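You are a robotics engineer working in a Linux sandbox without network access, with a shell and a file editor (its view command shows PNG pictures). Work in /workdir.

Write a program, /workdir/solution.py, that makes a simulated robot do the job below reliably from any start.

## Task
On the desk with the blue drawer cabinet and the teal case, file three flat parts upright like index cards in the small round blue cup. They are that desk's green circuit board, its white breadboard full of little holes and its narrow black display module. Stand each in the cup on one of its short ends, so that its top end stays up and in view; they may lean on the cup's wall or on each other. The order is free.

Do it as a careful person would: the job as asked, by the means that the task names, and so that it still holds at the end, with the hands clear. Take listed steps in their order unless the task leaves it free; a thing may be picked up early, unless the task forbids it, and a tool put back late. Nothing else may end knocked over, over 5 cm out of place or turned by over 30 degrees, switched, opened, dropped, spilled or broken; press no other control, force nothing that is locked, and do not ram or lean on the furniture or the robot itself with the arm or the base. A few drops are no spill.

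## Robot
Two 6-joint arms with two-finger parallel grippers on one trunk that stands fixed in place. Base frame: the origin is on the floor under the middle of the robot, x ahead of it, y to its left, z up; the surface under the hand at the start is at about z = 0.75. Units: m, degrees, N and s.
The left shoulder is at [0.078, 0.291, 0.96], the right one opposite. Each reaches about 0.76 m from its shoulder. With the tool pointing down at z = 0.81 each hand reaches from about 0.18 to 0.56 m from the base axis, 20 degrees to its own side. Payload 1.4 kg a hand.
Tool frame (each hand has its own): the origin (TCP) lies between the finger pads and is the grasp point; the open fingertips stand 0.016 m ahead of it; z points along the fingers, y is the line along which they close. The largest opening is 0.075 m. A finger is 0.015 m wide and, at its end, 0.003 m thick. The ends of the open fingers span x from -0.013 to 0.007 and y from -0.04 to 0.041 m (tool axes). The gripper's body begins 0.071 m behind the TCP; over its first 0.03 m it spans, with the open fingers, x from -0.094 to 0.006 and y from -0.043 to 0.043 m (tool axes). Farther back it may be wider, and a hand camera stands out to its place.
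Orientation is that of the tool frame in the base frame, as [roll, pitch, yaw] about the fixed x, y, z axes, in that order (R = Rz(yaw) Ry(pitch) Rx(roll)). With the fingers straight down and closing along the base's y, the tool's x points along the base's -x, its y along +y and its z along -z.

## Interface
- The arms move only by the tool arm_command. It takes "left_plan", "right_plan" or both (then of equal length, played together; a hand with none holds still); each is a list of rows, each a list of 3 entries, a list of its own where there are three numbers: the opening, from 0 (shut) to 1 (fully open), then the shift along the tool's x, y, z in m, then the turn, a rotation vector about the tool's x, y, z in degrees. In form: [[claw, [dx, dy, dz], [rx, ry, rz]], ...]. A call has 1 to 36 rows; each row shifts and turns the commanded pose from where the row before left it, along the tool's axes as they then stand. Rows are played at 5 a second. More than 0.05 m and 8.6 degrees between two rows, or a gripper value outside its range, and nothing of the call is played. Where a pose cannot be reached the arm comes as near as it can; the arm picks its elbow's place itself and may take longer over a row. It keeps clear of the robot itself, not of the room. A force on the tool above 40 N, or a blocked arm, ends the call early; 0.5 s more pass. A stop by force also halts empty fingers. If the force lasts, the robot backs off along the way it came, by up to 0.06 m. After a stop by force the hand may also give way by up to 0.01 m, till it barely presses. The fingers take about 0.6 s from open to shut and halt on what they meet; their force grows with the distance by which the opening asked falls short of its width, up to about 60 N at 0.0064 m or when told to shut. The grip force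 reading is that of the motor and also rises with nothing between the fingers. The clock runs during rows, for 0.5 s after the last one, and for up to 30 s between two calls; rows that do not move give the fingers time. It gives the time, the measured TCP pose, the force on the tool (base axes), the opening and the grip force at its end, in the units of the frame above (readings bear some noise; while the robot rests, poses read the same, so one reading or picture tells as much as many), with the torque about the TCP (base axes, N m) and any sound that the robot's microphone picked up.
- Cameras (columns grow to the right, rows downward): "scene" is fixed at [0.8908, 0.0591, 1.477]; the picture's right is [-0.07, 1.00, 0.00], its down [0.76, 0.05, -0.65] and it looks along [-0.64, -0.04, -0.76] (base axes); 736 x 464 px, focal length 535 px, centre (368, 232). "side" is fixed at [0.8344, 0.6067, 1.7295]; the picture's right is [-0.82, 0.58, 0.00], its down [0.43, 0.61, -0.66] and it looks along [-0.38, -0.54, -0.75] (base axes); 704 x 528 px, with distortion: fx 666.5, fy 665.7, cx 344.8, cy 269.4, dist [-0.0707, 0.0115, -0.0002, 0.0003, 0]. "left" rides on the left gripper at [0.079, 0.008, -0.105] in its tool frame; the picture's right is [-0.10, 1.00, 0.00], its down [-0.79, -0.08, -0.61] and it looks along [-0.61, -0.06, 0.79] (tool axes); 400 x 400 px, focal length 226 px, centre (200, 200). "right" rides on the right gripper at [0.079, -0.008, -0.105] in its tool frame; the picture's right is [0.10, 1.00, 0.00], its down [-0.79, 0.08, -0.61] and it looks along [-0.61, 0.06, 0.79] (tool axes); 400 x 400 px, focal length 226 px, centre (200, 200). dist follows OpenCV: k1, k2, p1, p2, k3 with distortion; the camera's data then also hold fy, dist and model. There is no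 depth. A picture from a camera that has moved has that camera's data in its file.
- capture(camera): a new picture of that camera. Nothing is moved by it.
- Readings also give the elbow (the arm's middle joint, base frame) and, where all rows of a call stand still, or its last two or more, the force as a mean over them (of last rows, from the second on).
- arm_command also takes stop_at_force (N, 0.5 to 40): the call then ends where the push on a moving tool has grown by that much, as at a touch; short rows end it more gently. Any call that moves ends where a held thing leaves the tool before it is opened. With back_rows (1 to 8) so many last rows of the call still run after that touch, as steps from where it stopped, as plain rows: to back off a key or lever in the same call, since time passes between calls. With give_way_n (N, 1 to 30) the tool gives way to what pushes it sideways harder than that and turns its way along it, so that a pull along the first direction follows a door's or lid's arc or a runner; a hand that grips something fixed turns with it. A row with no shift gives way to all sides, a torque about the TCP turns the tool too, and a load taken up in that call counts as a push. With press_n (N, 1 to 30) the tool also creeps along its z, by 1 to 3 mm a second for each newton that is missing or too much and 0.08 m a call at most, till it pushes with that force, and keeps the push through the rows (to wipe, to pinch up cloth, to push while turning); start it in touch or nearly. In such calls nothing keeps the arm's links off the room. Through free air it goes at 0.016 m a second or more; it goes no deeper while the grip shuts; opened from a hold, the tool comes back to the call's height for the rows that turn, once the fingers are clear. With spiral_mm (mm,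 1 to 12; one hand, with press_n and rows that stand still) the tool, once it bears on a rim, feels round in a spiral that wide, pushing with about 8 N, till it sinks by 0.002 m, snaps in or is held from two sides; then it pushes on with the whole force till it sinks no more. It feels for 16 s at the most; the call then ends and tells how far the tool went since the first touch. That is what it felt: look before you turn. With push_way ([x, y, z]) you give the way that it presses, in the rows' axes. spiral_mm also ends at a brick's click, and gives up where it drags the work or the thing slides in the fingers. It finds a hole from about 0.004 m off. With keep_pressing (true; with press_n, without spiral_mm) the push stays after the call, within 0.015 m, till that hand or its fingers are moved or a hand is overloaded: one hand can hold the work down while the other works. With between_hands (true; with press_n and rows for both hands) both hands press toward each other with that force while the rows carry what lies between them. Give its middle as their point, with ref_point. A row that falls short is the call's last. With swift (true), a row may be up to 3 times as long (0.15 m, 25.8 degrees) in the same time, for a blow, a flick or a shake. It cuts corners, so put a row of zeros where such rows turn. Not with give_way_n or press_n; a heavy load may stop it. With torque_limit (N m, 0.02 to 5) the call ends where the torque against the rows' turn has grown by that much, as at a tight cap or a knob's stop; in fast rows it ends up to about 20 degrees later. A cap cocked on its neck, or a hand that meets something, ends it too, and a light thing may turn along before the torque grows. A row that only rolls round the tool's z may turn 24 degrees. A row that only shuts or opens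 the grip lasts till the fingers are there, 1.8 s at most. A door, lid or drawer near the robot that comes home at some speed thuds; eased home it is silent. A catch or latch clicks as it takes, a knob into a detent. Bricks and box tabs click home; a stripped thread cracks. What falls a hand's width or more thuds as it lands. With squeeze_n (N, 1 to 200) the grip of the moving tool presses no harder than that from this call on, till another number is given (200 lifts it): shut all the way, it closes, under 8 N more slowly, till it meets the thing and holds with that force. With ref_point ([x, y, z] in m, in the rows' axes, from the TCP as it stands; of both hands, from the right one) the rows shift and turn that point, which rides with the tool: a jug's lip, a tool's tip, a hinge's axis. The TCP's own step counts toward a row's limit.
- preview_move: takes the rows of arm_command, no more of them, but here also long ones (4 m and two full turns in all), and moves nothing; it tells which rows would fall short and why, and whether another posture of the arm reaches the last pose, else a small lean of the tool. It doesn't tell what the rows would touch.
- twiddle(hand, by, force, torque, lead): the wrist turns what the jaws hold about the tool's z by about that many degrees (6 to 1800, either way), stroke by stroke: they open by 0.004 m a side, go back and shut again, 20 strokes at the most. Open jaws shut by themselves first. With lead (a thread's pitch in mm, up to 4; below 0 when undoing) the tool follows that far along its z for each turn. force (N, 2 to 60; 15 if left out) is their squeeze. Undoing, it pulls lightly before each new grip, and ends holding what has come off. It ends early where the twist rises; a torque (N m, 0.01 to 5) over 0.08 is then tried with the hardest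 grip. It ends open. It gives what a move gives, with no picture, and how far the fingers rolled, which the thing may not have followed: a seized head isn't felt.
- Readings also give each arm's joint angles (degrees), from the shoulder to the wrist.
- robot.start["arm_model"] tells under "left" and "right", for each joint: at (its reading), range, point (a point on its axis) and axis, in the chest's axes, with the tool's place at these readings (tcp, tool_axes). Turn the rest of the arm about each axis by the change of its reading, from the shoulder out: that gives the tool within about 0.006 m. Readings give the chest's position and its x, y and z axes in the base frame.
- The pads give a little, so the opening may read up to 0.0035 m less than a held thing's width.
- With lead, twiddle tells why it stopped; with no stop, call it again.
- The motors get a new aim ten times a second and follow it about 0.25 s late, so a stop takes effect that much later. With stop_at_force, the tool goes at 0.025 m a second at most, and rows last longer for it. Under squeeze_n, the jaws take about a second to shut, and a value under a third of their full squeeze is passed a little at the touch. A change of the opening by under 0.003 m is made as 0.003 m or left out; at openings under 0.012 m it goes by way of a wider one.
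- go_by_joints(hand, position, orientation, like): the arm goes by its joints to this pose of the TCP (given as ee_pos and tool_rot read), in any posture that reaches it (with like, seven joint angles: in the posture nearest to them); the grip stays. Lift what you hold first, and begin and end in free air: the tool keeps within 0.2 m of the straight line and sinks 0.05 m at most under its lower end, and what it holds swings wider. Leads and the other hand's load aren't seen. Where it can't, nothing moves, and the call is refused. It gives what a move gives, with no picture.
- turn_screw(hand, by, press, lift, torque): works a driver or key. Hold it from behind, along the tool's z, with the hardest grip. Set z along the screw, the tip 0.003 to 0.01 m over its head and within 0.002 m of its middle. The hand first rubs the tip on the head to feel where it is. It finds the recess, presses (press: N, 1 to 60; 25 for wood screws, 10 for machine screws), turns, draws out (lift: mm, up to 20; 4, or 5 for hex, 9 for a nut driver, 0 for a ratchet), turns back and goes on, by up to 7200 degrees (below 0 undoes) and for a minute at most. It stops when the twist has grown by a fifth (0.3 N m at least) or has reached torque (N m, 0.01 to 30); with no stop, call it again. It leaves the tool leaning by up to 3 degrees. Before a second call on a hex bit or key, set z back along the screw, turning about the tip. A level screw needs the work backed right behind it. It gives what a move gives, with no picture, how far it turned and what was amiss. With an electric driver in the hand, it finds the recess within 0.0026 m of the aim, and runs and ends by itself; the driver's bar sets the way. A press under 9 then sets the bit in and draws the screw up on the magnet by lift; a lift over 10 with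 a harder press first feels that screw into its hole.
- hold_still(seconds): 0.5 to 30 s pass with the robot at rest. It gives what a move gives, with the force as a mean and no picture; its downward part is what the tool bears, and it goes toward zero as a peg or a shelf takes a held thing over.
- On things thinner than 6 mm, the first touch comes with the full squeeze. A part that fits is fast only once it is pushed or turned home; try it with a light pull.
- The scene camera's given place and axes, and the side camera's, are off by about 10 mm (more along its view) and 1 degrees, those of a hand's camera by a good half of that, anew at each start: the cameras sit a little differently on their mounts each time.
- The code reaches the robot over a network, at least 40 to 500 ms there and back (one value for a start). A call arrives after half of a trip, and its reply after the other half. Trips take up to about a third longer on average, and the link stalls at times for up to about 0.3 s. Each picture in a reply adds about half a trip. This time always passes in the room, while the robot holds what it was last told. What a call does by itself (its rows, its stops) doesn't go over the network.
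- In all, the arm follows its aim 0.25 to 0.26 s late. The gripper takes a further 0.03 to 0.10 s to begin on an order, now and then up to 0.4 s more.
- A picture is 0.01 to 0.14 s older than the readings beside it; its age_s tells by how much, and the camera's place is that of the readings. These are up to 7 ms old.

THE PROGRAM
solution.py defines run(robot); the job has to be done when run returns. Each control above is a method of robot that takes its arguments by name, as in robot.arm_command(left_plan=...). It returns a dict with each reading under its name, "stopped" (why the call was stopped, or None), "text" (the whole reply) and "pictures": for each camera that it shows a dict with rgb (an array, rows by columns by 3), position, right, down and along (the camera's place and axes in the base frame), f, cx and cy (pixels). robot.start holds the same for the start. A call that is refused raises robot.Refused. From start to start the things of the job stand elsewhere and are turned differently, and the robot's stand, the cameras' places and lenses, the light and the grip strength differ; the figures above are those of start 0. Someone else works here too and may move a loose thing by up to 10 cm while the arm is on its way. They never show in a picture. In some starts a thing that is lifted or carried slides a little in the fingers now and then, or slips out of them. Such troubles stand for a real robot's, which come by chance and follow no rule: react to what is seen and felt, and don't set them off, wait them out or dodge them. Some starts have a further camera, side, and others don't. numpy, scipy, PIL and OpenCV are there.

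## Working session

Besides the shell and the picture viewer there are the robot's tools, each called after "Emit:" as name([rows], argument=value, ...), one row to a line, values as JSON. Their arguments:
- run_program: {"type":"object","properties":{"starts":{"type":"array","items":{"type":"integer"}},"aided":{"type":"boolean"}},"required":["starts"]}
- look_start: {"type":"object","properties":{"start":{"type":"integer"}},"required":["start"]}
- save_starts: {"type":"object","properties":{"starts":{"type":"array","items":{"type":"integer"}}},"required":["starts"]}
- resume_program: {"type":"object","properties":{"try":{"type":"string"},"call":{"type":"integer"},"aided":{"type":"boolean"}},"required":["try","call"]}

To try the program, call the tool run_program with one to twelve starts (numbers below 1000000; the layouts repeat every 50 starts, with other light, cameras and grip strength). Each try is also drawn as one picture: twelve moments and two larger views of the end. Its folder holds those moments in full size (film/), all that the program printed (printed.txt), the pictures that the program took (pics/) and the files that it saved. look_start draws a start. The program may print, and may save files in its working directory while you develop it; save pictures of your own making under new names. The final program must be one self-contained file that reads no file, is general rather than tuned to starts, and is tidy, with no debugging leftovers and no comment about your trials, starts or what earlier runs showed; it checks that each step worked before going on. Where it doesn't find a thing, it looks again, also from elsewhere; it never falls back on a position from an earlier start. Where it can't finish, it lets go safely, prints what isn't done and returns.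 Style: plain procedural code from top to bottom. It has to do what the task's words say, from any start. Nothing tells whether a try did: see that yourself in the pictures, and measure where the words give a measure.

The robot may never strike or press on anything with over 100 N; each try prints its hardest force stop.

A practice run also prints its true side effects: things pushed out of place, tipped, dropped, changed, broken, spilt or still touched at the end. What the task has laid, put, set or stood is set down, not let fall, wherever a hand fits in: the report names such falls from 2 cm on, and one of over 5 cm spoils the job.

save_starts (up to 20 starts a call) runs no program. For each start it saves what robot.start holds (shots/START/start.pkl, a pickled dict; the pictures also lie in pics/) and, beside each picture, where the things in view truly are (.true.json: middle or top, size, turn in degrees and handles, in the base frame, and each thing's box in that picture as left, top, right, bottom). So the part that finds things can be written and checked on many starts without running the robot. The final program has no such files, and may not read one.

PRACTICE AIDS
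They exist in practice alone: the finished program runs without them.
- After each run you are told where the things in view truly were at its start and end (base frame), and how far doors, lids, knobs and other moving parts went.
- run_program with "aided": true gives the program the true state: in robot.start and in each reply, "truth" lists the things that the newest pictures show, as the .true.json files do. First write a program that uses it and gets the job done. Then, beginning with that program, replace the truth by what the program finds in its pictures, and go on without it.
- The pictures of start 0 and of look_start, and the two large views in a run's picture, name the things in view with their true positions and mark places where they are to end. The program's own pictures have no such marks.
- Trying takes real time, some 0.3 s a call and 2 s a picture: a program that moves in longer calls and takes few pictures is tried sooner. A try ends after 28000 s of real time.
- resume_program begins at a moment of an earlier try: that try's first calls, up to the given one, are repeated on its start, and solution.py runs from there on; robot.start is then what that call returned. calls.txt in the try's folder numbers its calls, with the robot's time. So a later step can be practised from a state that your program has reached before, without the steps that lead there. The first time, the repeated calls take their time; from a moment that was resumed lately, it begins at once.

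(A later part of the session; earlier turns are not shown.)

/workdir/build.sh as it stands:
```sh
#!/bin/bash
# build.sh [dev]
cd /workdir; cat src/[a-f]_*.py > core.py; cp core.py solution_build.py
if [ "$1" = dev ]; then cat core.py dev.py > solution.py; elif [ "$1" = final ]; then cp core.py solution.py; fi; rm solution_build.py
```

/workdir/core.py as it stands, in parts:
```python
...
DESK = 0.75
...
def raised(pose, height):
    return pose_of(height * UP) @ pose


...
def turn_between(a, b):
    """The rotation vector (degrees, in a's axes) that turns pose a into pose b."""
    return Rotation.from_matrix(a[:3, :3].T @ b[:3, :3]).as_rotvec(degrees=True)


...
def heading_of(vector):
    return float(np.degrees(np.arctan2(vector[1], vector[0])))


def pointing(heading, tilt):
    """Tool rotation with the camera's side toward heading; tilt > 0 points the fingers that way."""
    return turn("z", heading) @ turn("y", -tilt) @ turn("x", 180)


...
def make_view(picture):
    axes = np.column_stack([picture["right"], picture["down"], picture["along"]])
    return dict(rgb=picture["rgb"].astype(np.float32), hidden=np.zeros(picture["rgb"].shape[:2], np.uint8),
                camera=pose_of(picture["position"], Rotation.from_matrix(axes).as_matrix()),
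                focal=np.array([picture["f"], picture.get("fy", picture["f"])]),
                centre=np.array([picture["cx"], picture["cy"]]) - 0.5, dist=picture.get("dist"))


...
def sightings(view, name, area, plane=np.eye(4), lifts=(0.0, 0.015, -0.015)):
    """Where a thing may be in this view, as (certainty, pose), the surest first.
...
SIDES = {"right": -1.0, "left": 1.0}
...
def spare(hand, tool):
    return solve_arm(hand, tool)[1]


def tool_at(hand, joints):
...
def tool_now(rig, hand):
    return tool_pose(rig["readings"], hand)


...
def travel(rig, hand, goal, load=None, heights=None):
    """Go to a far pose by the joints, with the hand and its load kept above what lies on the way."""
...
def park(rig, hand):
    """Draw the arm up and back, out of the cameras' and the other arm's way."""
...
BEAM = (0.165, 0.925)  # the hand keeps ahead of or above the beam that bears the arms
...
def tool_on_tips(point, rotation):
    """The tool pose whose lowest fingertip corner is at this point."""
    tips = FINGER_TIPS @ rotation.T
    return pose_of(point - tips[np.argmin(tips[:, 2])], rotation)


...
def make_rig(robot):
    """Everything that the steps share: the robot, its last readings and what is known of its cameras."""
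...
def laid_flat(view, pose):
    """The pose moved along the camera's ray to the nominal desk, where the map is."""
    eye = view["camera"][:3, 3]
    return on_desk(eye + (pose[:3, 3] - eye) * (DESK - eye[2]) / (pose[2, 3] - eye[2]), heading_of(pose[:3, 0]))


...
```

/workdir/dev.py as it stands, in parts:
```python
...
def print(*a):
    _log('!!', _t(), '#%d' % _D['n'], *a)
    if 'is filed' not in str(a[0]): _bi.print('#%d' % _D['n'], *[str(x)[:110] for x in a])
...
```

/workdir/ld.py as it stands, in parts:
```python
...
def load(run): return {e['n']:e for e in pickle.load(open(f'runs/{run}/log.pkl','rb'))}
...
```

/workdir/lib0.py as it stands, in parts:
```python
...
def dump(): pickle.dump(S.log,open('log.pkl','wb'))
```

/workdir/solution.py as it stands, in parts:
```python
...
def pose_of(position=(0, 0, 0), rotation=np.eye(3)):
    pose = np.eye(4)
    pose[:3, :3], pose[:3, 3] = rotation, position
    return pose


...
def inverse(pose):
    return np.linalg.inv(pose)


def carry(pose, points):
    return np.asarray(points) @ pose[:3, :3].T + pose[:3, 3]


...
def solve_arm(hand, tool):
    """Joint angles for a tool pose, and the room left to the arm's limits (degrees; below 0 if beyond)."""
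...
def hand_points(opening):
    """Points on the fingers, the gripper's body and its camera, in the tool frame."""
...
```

View /workdir/v/a.png

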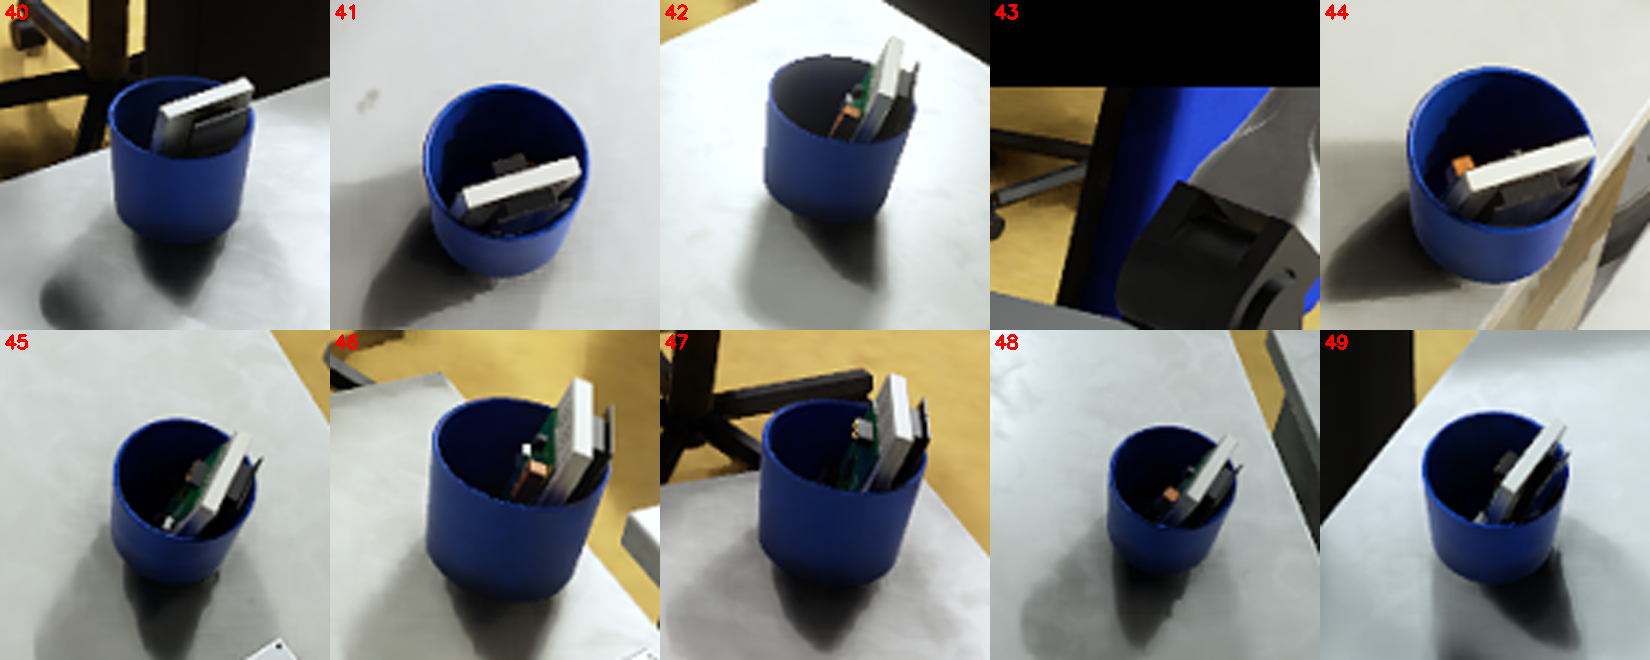

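View /workdir/v/b.png

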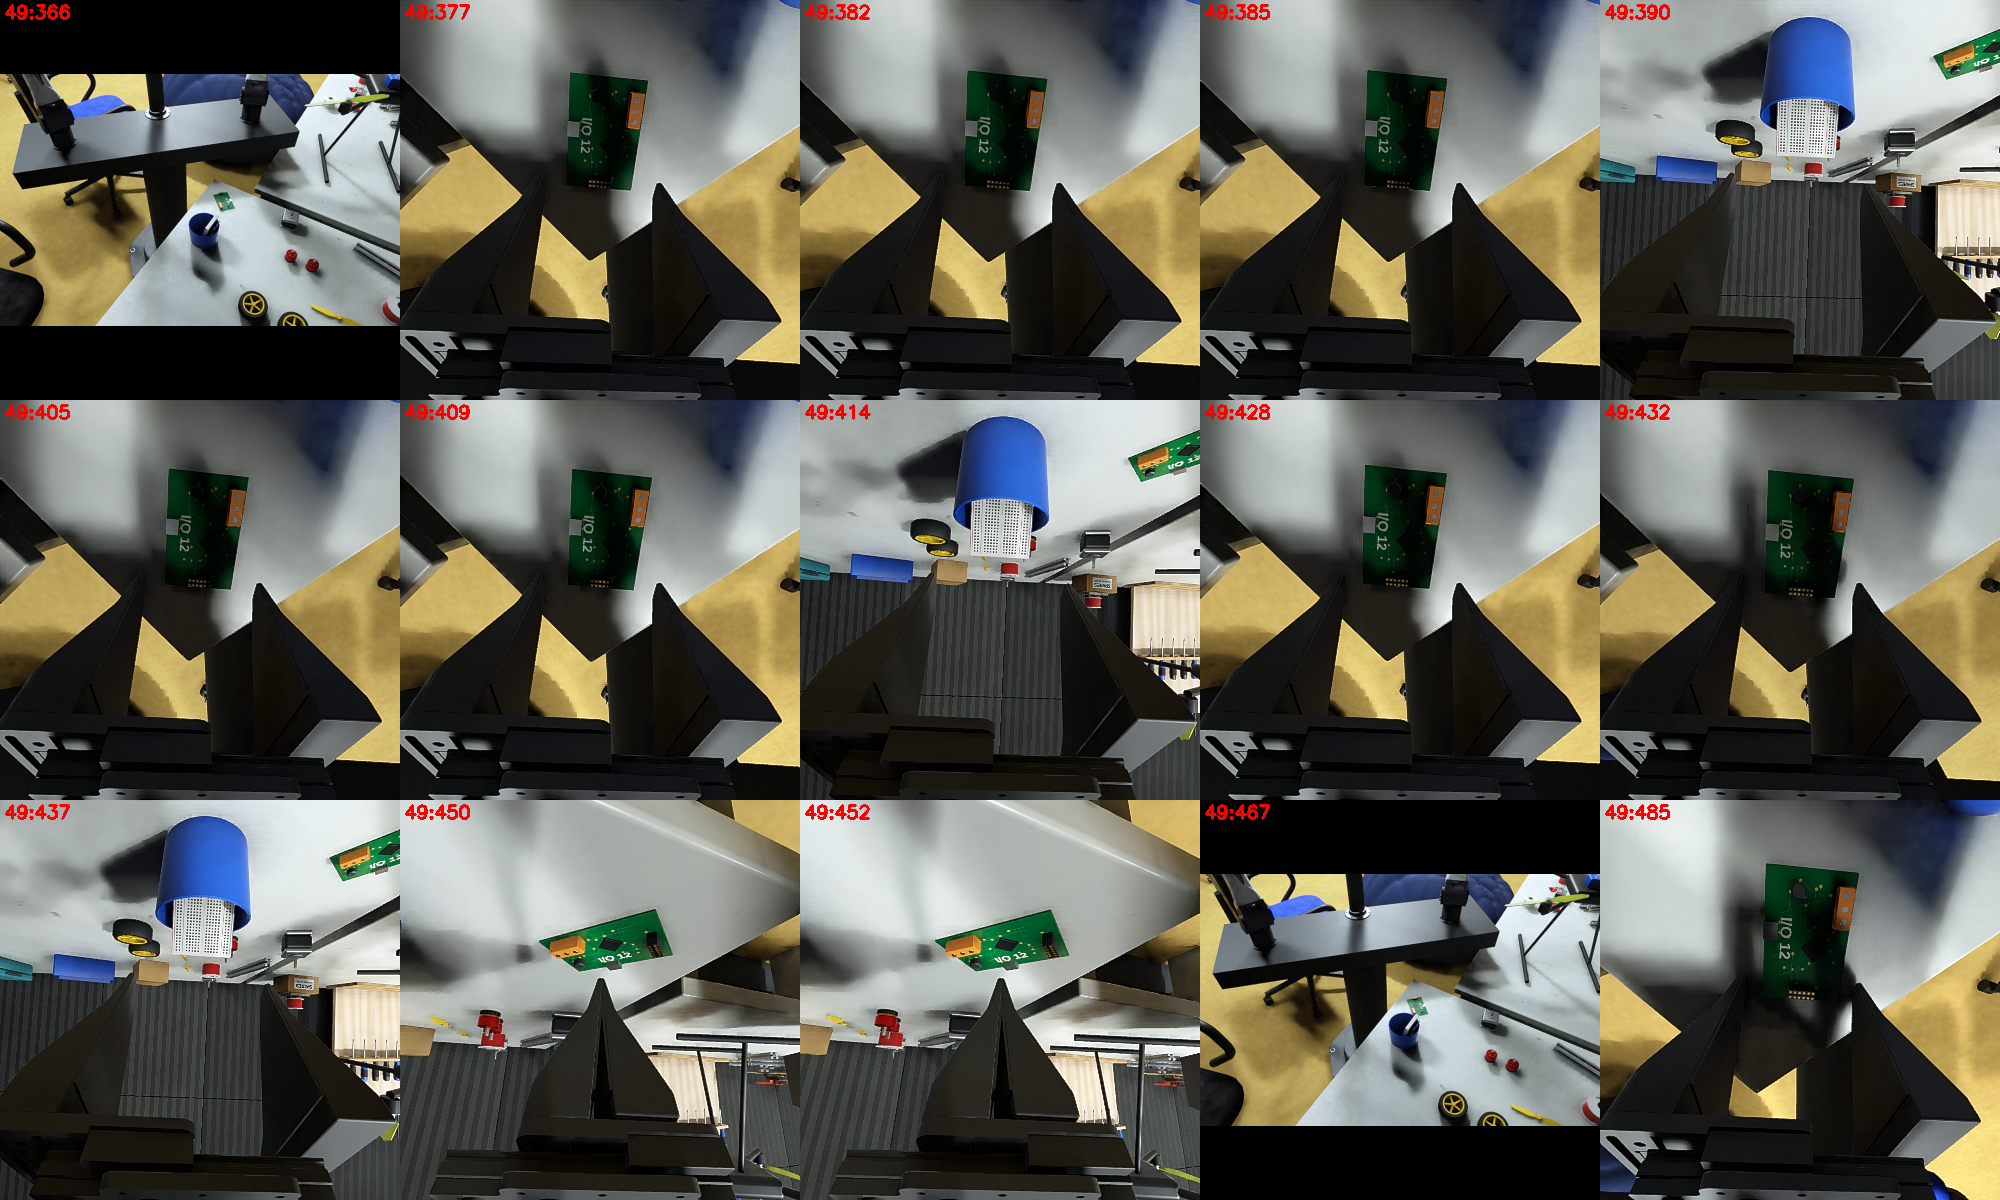

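View /workdir/v/c.png

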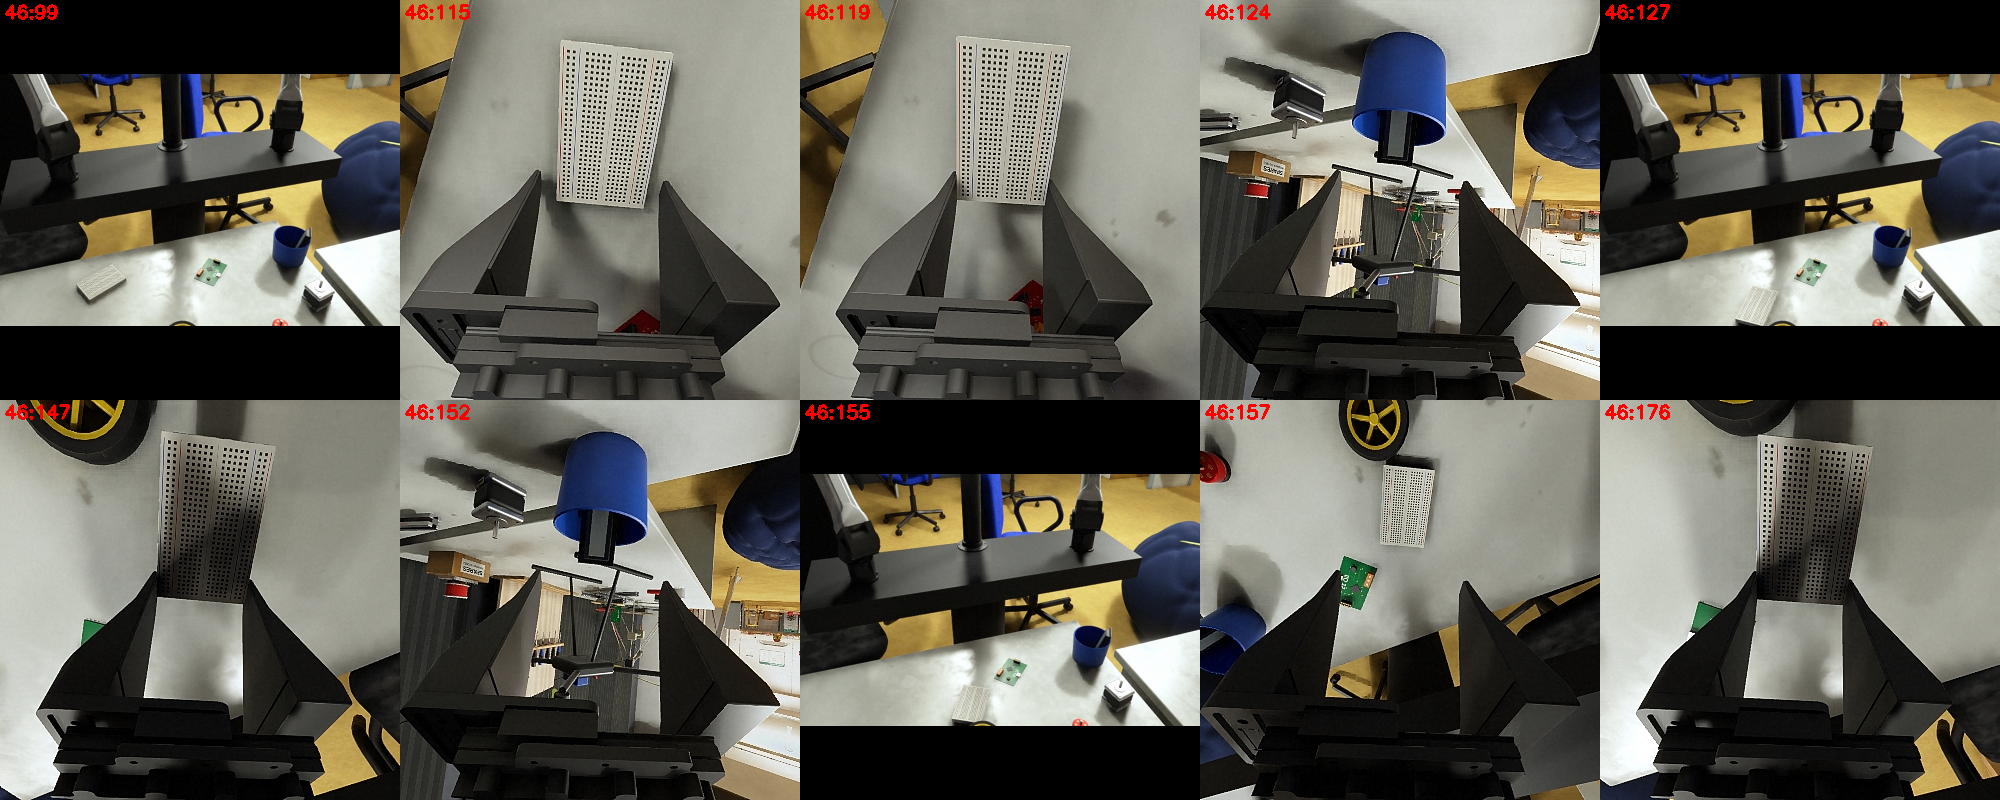

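```bash
cd /workdir; cat runs/019_start49/pics/385_right.json | head -c 900; echo; python3 - <<'EOF'
import json,glob,numpy as np,cv2
import solution as S
np.set_printoptions(precision=3,suppress=True)
def cam(n,c='right'):
    j=json.load(open(f'runs/019_start49/pics/{n:03d}_{c}.json'))
    return S.pose_of(j['position'],S.Rotation.from_matrix(np.column_stack([j['right'],j['down'],j['along']])).as_matrix())
mount=S.pose_of([0.079,-0.008,-0.105],S.Rotation.from_matrix(np.column_stack([[0.10,1,0],[-0.79,0.08,-0.61],[-0.61,0.06,0.79]])).as_matrix())
for n in (375,377,382,385,400,405,409,423,428,432,474,477,479,485):
    t=cam(n)@S.inverse(mount); q,room=S.solve_arm('right',t)
    P=S.carry(t,S.hand_points(0.065)); d=np.linalg.norm(P[:,:2]-[0.422,0.04],axis=1)
    print(n,t[:3,3],'q',q.round(0),'room %.1f'%room,'wrist',S.carry(t,-S.WRIST_TO_TOOL),'cam',cam(n)[:3,3],'min d to cup %.3f z %.3f'%(d.min(),P[d.argmin(),2]),'minx %.3f'%P[:,0].min())
EOF
sed -n 335,352p runs/019_start49/calls.txt; ls runs/019_start49/film; python3 -c "
import cv2,glob,numpy as np
a=cv2.imread(sorted(glob.glob('/workdir/runs/019_start43/film/*.png'))[-1]); fs=sorted(glob.glob('/workdir/runs/019_start49/film/*.png'))
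ims=[a]+[cv2.imread(f) for f in fs[8:11]]
ims=[cv2.resize(i,(800,504)) for i in ims]
cv2.imwrite('/workdir/v/a.png',np.vstack([np.hstack(ims[:2]),np.hstack(ims[2:])]))"
```

```text
{"position": [0.3295, 0.1496, 0.918], "right": [0.1393, -0.9901, 0.0142], "down": [-0.9101, -0.1224, 0.3961], "along": [-0.3904, -0.0681, -0.9181], "f": 226.4, "cx": 200.0, "cy": 200.0, "age_s": 0.033}
375 [0.283 0.138 0.816] q [ 72.  48.  78.  49. -13. 111.] room 6.7 wrist [0.2   0.133 0.966] cam [0.333 0.148 0.937] min d to cup 0.109 z 0.932 minx 0.165
377 [0.28  0.142 0.799] q [ 73.  50.  80.  45. -13. 110.] room 7.7 wrist [0.196 0.136 0.949] cam [0.33  0.15  0.921] min d to cup 0.113 z 0.916 minx 0.162
382 [0.279 0.141 0.797] q [ 73.  50.  80.  45. -13. 110.] room 7.7 wrist [0.196 0.136 0.947] cam [0.33  0.15  0.918] min d to cup 0.113 z 0.913 minx 0.162
385 [0.279 0.141 0.797] q [ 73.  50.  80.  45. -13. 110.] room 7.7 wrist [0.196 0.136 0.947] cam [0.33  0.15  0.918] min d to cup 0.113 z 0.913 minx 0.162
400 [0.283 0.137 0.816] q [ 72.  48.  78.  49. -13. 111.] room 6.8 wrist [0.201 0.133 0.967] cam [0.335 0.147 0.937] min d to cup 0.108 z 0.932 minx 0.166
405 [0.279 0.142 0.797] q [ 73.  50.  79.  46. -13. 110.] room 7.6 wrist [0.195 0.137 0.948] cam [0.329 0.151 0.919] min d to cup 0.115 z 0.914 minx 0.161
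409 [0.278 0.143 0.797] q [ 73.  50.  79.  45. -13. 110.] room 7.8 wrist [0.194 0.137 0.947] cam [0.328 0.152 0.918] min d to cup 0.116 z 0.913 minx 0.160
423 [0.282 0.136 0.814] q [ 72.  48.  79.  49. -13. 111.] room 7.0 wrist [0.2   0.133 0.965] cam [0.334 0.146 0.935] min d to cup 0.108 z 0.930 minx 0.165
428 [0.279 0.139 0.794] q [ 73.  50.  79.  46. -13. 110.] room 7.9 wrist [0.197 0.136 0.945] cam [0.33  0.149 0.915] min d to cup 0.112 z 0.910 minx 0.162
432 [0.281 0.142 0.786] q [ 73.  52.  79.  44. -14. 110.] room 7.9 wrist [0.196 0.138 0.936] cam [0.33  0.151 0.908] min d to cup 0.114 z 0.903 minx 0.163
474 [0.298 0.113 0.815] q [ 69.  44.  85.  45. -13. 113.] room 4.8 wrist [0.215 0.111 0.966] cam [0.349 0.123 0.936] min d to cup 0.080 z 0.931 minx 0.182
477 [0.296 0.116 0.796] q [ 70.  48.  84.  44. -13. 112.] room 5.8 wrist [0.213 0.116 0.947] cam [0.347 0.127 0.917] min d to cup 0.085 z 0.913 minx 0.180
479 [0.294 0.116 0.795] q [ 70.  47.  86.  42. -14. 112.] room 6.2 wrist [0.208 0.114 0.944] cam [0.343 0.125 0.916] min d to cup 0.087 z 0.912 minx 0.176
485 [0.294 0.117 0.775] q [ 70.  49.  87.  38. -14. 112.] room 6.3 wrist [0.209 0.114 0.925] cam [0.343 0.126 0.897] min d to cup 0.087 z 0.892 minx 0.176
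335 620.0 s arm_command
336 620.1 s capture
337 621.3 s arm_command
338 622.4 s arm_command
339 623.4 s arm_command
340 624.4 s arm_command
341 624.4 s capture
342 625.5 s arm_command
343 626.2 s arm_command
344 626.3 s capture
345 628.3 s arm_command
346 636.1 s arm_command
347 638.1 s arm_command
348 638.2 s capture
349 644.2 s arm_command
350 646.0 s arm_command
351 646.1 s capture
352 655.3 s arm_command
00_0s.png
01_29s.png
02_88s.png
03_128s.png
04_195s.png
05_263s.png
06_387s.png
07_522s.png
08_599s.png
09_681s.png
10_779s.png
11_859s.png
```

View /workdir/v/a.png

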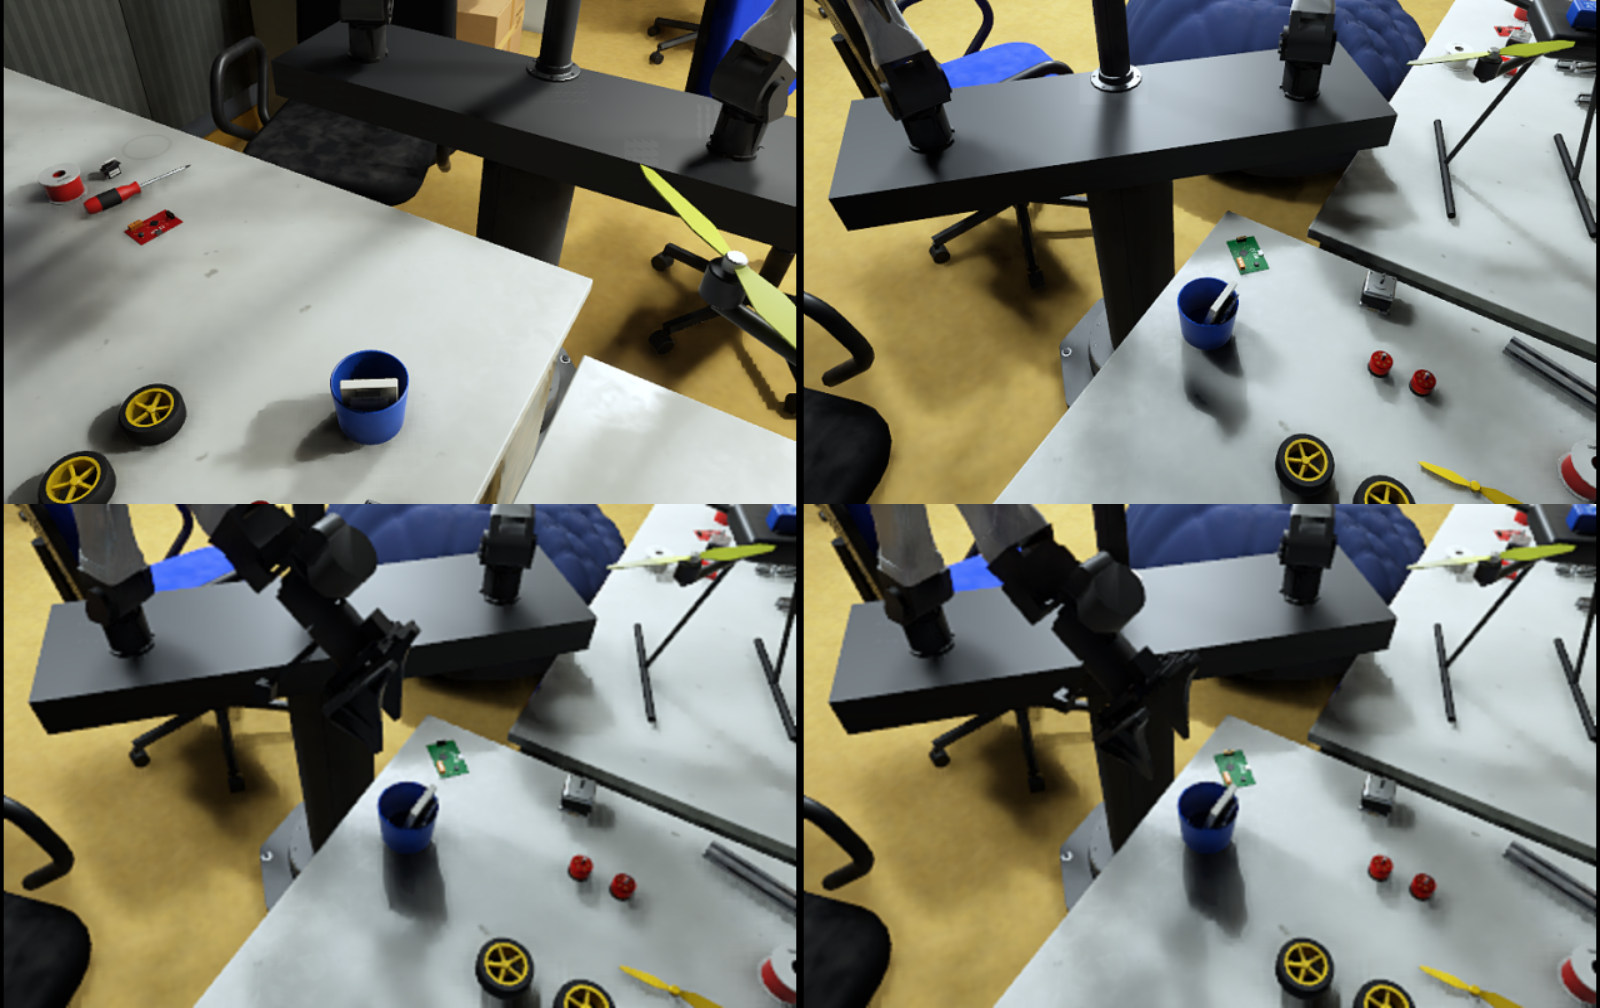

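```bash
cd /workdir; cat > probe.py <<'EOF'


def run(robot):
    import pickle
    rng = np.random.default_rng(0)
    rig = make_rig(robot)
    out = []
    for hand in SIDES:
        park(rig, hand)
    def ask(hand, tool):
        now = tool_now(rig, hand); rows = []
        for pose in (raised(tool, 0.12), tool):
            rows.append([0.87, (inverse(now) @ pose)[:3, 3].tolist(), turn_between(now, pose).tolist()]); now = pose
        try:
            return robot.preview_move(**{hand + "_plan": rows})["text"]
        except robot.Refused as e:
            return "REFUSED " + str(e)
    base = tool_at("right", [73, 50, 80, 45, -13, 110])
    travel(rig, "right", raised(base, 0.13))
    for dx in (0.0, 0.015):
        for dz in (0.02, 0.0, -0.01, -0.025):
            t = pose_of([dx, 0, dz]) @ base
            print(dx, dz, t[:3, 3].round(3), ask("right", t)[:330].replace("\n", " | "))
    for seed_pose in range(1):
        n = 0
        while n < 500:
            hand = "right"
            tool = tool_on_tips([rng.uniform(0.2, 0.38), rng.uniform(-0.35, 0.2), DESK], pointing(rng.uniform(0, 360), rng.uniform(-38, 20)))
            P = carry(tool, hand_points(0.065))
            gap = -(BEAM - P[:, ::2]).min(1).max()
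            if min(spare(hand, tool), spare(hand, raised(tool, 0.12))) < 2 or not -0.03 < gap < 0.04:
                continue
            n += 1
            out.append((tool, gap, ask(hand, tool)))
    pickle.dump(out, open("probe.pkl", "wb"))
EOF
cat core.py probe.py > solution.py
```

```text
(no output)
```

Emit:
run_program(starts=[49], aided=true)

```text
start 49: the program ran to its end; ended at 72 s after 514 calls; force stops 0; side effects: none; picture: runs/020_start49/film.png
truly, at the start (base frame, m): breadboard middle [0.491, -0.046, 0.754], turned 108.0 degrees; spare cup top [0.422, 0.04, 0.754], turned -119.0 degrees; controller board middle [0.515, 0.096, 0.755], turned 150.0 degrees; display module middle [0.583, 0.011, 0.755], turned -32.0 degrees; sorting cup middle [0.422, 0.04, 0.78], turned -119.0 degrees; stepper motor middle [0.435, 0.286, 0.779], turned -124.0 degrees; quadcopter propeller middle [0.318, 0.424, 1.052], turned to 0.0 degrees (shut 0.0, open 360.0); drone motor middle [0.538, 0.241, 0.767], turned -127.0 degrees; drone motor middle [0.576, 0.281, 0.767], turned -138.0 degrees; robot wheel middle [0.636, 0.098, 0.762], turned -111.0 degrees
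truly, at the end (base frame, m): breadboard middle [0.491, -0.046, 0.754], turned 108.0 degrees; spare cup top [0.422, 0.04, 0.754], turned -119.0 degrees; controller board middle [0.515, 0.096, 0.755], turned 150.0 degrees; display module middle [0.583, 0.011, 0.755], turned -32.0 degrees; sorting cup middle [0.422, 0.04, 0.78], turned -119.0 degrees; quadcopter propeller middle [0.318, 0.424, 1.052], turned to 0.0 degrees (shut 0.0, open 360.0); stepper motor middle [0.435, 0.286, 0.779], turned -124.0 degrees; drone motor middle [0.538, 0.241, 0.767], turned -127.0 degrees; robot wheel middle [0.636, 0.098, 0.762], turned -111.0 degrees; drone motor middle [0.576, 0.281, 0.767], turned -138.0 degrees; battery pack middle [0.258, 0.628, 1.048], turned -115.0 degrees; quadcopter middle [0.24, 0.636, 0.898], turned -115.0 degrees
truly, parts that move: quadcopter propeller turns from 0 (shut) to 360 (open) degrees: 0 at the start, 0 to 0 on the way, 0 at the end
0.0 0.02 [0.276 0.139 0.814] right hand would fall short: row 1, 2 (row 1: the arm would meet the other arm; short by 0.083 m and 24.0 degrees; another posture of the arm reaches the last pose)
0.0 0.0 [0.276 0.139 0.794] right hand would fall short: row 1, 2 (row 1: the arm would meet the other arm; short by 0.097 m and 24.0 degrees; no clear posture reaches the last pose from here; it does with the tool turned by [15.0, 1.0, 4.0] degrees about the base axes)
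0.0 -0.01 [0.276 0.139 0.784] right hand would fall short: row 1, 2 (row 1: the arm would meet the other arm; short by 0.104 m and 24.0 degrees; no clear posture reaches the last pose from here; it does with the tool turned by [-11.0, 10.0, -3.0] degrees about the base axes)
0.0 -0.025 [0.276 0.139 0.769] right hand would fall short: row 1, 2 (row 1: the arm would meet the other arm; short by 0.117 m and 24.0 degrees; no clear posture reaches the last pose from here; it does with the tool turned by [-11.0, 10.0, -3.0] degrees about the base axes)
0.015 0.02 [0.291 0.139 0.814] right hand would fall short: row 1, 2 (row 1: the arm would meet the other arm; short by 0.078 m and 24.0 degrees; another posture of the arm reaches the last pose)
0.015 0.0 [0.291 0.139 0.794] right hand would fall short: row 1, 2 (row 1: the arm would meet the other arm; short by 0.092 m and 24.0 degrees; another posture of the arm reaches the last pose)
0.015 -0.01 [0.291 0.139 0.784] right hand would fall short: row 1, 2 (row 1: the arm would meet the other arm; short by 0.1 m and 24.0 degrees; another posture of the arm reaches the last pose)
0.015 -0.025 [0.291 0.139 0.769] right hand would fall short: row 1, 2 (row 1: the arm would meet the other arm; short by 0.113 m and 24.0 degrees; another posture of the arm reaches the last pose)
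```

```bash
cd /workdir; ./build.sh final; md5sum solution.py solution_019.py
```

```text
e352136906233f5fa9f612922eccfc6b  solution.py
e352136906233f5fa9f612922eccfc6b  solution_019.py
```

```bash
cd /workdir; python3 - <<'EOF'
import pickle,re,collections,numpy as np, solution as S
np.set_printoptions(precision=3,suppress=True)
o=pickle.load(open('runs/020_start49/probe.pkl','rb'))
c=collections.Counter(re.sub(r'[-\d.]+','#',t)[:170] for _,_,t in o)
for k,v in c.most_common(14): print(v,k)
print(S.tool_at('left',[-25,-35,95,75,0,0])[:3,3])
g=np.array([x[1] for x in o]); bad=np.array(['no clear posture' in x[2] for x in o])
for a in np.arange(-0.03,0.04,0.005):
    m=(g>=a)&(g<a+0.005); print('%.3f'%a,m.sum(),bad[m].sum())
EOF
```

```text
166 every row is in reach
84 right hand would fall short: row # (row #: the arm would meet the robot's body; short by # m and # degrees; no clear posture reaches the last pose from here; it does with
84 right hand would fall short: row #, # (row #: the arm would meet the other arm; short by # m and # degrees; another posture of the arm reaches the last pose)
77 right hand would fall short: row #, # (row #: joint # at its end (# is at the shoulder); short by # m and # degrees; another posture of the arm reaches the last pose)
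53 right hand would fall short: row #, # (row #: the arm would meet the other arm; short by # m and # degrees; no clear posture reaches the last pose from here; it does with
32 right hand would fall short: row #, # (row #: joint # at its end (# is at the shoulder); short by # m and # degrees; no clear posture reaches the last pose from here; it 
3 right hand would fall short: row # (row #: the arm would meet the robot's body; short by # m and # degrees; no clear posture reaches the last pose from here)
1 right hand would fall short: row #, # (row #: the arm would meet the other arm; short by # m and # degrees; no clear posture reaches the last pose from here)
[0.232 0.22  1.15 ]
-0.030 31 25
-0.025 38 28
-0.020 38 27
-0.015 40 31
-0.010 28 21
-0.005 40 22
0.000 46 17
0.005 37 2
0.010 23 0
0.015 32 0
0.020 31 0
0.025 39 0
0.030 40 0
0.035 37 0
0.040 0 0
```

```bash
cd /workdir; cat > e9.py <<'EOF'
import json,glob,sys,numpy as np,cv2
import core as S
np.set_printoptions(precision=0,suppress=True)
def view(f):
    j=json.load(open(f[:-4]+'.json')); j['rgb']=cv2.imread(f)[...,::-1]; return S.make_view(j)
for run,name in [a.split(':') for a in sys.argv[1:]]:
    name={'d':'display module','b':'breadboard','c':'circuit board'}[name]; out=[]
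    for f in sorted(glob.glob(f'runs/{run}/pics/*_scene.png'))[1:]:
        v=view(f); s=S.sightings(v,name,S.WORK_AREA,lifts=(0.0,))
        n=int(f.split('/')[-1][:3])
        if s and s[0][0]>0.3:
            p=S.laid_flat(v,s[0][1]); t=f'({p[0,3]*1000:.0f},{p[1,3]*1000:.0f},{S.heading_of(p[:3,0])%180:.0f})'
        else: t='-'
        out.append(f'{n}{t}')
    print(run,name,' '.join(out))
EOF
python3 e9.py 019_start42:c 019_start43:d 019_start43:c 019_start44:c 019_start46:d 019_start49:d 019_start49:c 018_start120:d; sed -n 1,40p e8.py
```

```text
019_start42 circuit board 7(478,-99,74) 14(478,-99,74) 22(478,-99,74) 57(478,-99,74) 117(478,-99,74) 175(478,-99,74) 214(497,-163,74) 225-
019_start43 display module 8(564,-59,22) 15(564,-59,22) 22(564,-59,22) 40(547,-122,22) 82(414,-145,147) 144- 199- 244- 281- 306-
019_start43 circuit board 8(450,-54,162) 15(450,-54,162) 22(450,-54,162) 40(450,-54,162) 82(450,-54,162) 144(450,-54,162) 199(450,-54,162) 244(454,-57,170) 281(374,-76,161) 306(407,-65,162)
019_start44 circuit board 7(494,79,7) 14(494,79,7) 53(494,79,7) 109(494,79,7) 136(494,79,7) 190(494,79,7) 226(332,13,166) 241(335,-84,163)
019_start46 display module 7- 14- 21- 33- 99- 127- 155- 203-
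019_start49 display module 7(582,6,147) 14(582,6,147) 33(637,-11,147) 70(576,-93,148) 104(574,-93,148) 152(553,-124,79) 208- 260- 297- 324- 366- 393- 417- 440- 467-
019_start49 circuit board 7(516,91,149) 14(516,91,149) 33(516,91,149) 70(516,91,149) 104(516,91,149) 152(516,91,149) 208(516,91,149) 260(516,91,149) 297(514,91,149) 324(504,128,149) 366(310,132,1) 393(310,132,1) 417(310,132,1) 440(310,132,1) 467(325,107,0)
018_start120 display module 7(756,-31,103) 14(756,-31,103) 21(756,-31,103) 22(756,-31,103) 58(756,-31,103) 65(756,-31,103) 83(756,-31,103) 110(756,-31,103) 128(756,-31,103) 155(756,-31,103) 192(756,-31,103) 223(731,-54,99) 247(701,-201,99) 268(640,-342,95) 293(542,-273,97) 294(542,-273,98) 327(542,-273,97) 332(542,-273,97) 385- 423- 471- 506-
from core import *
import core,pickle,sys,time
from ev1 import truths
np.set_printoptions(precision=3,suppress=True,linewidth=170)
K={'breadboard':'breadboard','display module':'display','circuit board':'circuit board','cup':'cup'}
for i in (eval(sys.argv[1])):
    s=pickle.load(open(f'shots/{i}/start.pkl','rb')); v=make_view(s['pictures']['scene']); T=truths(i); t0=time.time()
    th={n:on_desk(T[k][0],T[k][1]) for n,k in K.items()}
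    c=sightings(v,'cup',WORK_AREA)[0][1]; eye=v['camera'][:3,3]; c=eye+(c[:3,3]-eye)*(DESK-eye[2])/(c[2,3]-eye[2]); v['camera'][:2,3]+=th['cup'][:2,3]-c[:2]
    HC=height_map(v,th,'cup'); cup=choose_filing(th['cup'],HC); cup['pose']=on_desk(th['cup'][:2,3],cup['way'])
    for n in PARTS:
        H=height_map(v,th,n); st=choose_step(cup,n,th[n],H,[])
        if st['cost']>5:
            w=choose_step(cup,n,th[n],H*(H<0.05),[]); print(i,n,st['kind'],st['hand'],round(st['cost'],1),'without',w['kind'],w['hand'],round(w['cost'],1))
            if w['cost']<st['cost']-3:
                g,p=choose_cup_move(cup,places_aside(dict(cup,home=cup['pose']),th[n]),HC); print('   grip',g[:3,3],'lean',np.degrees(np.arccos(-g[2,2])),solve_arm(cup['hand'],cup['pose']@g),'place',p[:2,3],spare(cup['hand'],p@g),time.time()-t0)
                im=cv2.cvtColor(np.uint8(255-np.clip(HC*8000,0,255)),cv2.COLOR_GRAY2BGR)
                for P,col in ((carry(p,circle(.04,0)),(0,0,255)),(carry(cup['pose'],circle(.04,0)),(255,0,0)),(carry(w['tool'],hand_points(0)),(0,160,0)),(carry(cup['pose']@g,hand_points(0.03)),(255,0,255))):
                    for q in map_cells(P): cv2.circle(im,tuple(int(x) for x in q),1,col,-1)
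                cv2.imwrite(f'v/cm{i}.png',cv2.resize(im,None,fx=2,fy=2))
        del th[n]
```

```bash
cd /workdir; cat > mo.py <<'EOF'
import cv2,glob,sys,numpy as np
# mo.py cols size run:first-last ...
cols,size=int(sys.argv[1]),int(sys.argv[2]); ims=[]
for a in sys.argv[3:]:
    run,r=a.split(':')
    for part in r.split(','):
        lo,hi=(map(int,part.split('-')) if '-' in part else (int(part),int(part)))
        for f in sorted(glob.glob(f'runs/{run}/pics/*.png')):
            n=int(f.split('/')[-1].split('_')[0])
            if lo<=n<=hi:
                im=cv2.imread(f); h=int(size*im.shape[0]/im.shape[1]); im=cv2.resize(im,(size,h),interpolation=cv2.INTER_AREA)
                im=cv2.copyMakeBorder(im,0,size-h,0,0,0); cv2.putText(im,f'{run.split("start")[1]}:{n}',(4,18),0,0.6,(0,0,255),2); ims.append(im)
while len(ims)%cols: ims.append(ims[0]*0)
cv2.imwrite('v/a.png',np.vstack([np.hstack(ims[i:i+cols]) for i in range(0,len(ims),cols)])); print(len(ims))
EOF
python3 mo.py 7 270 018_start120:111-127,129-154,156-191 019_start43:200-280
```

```text
28
```

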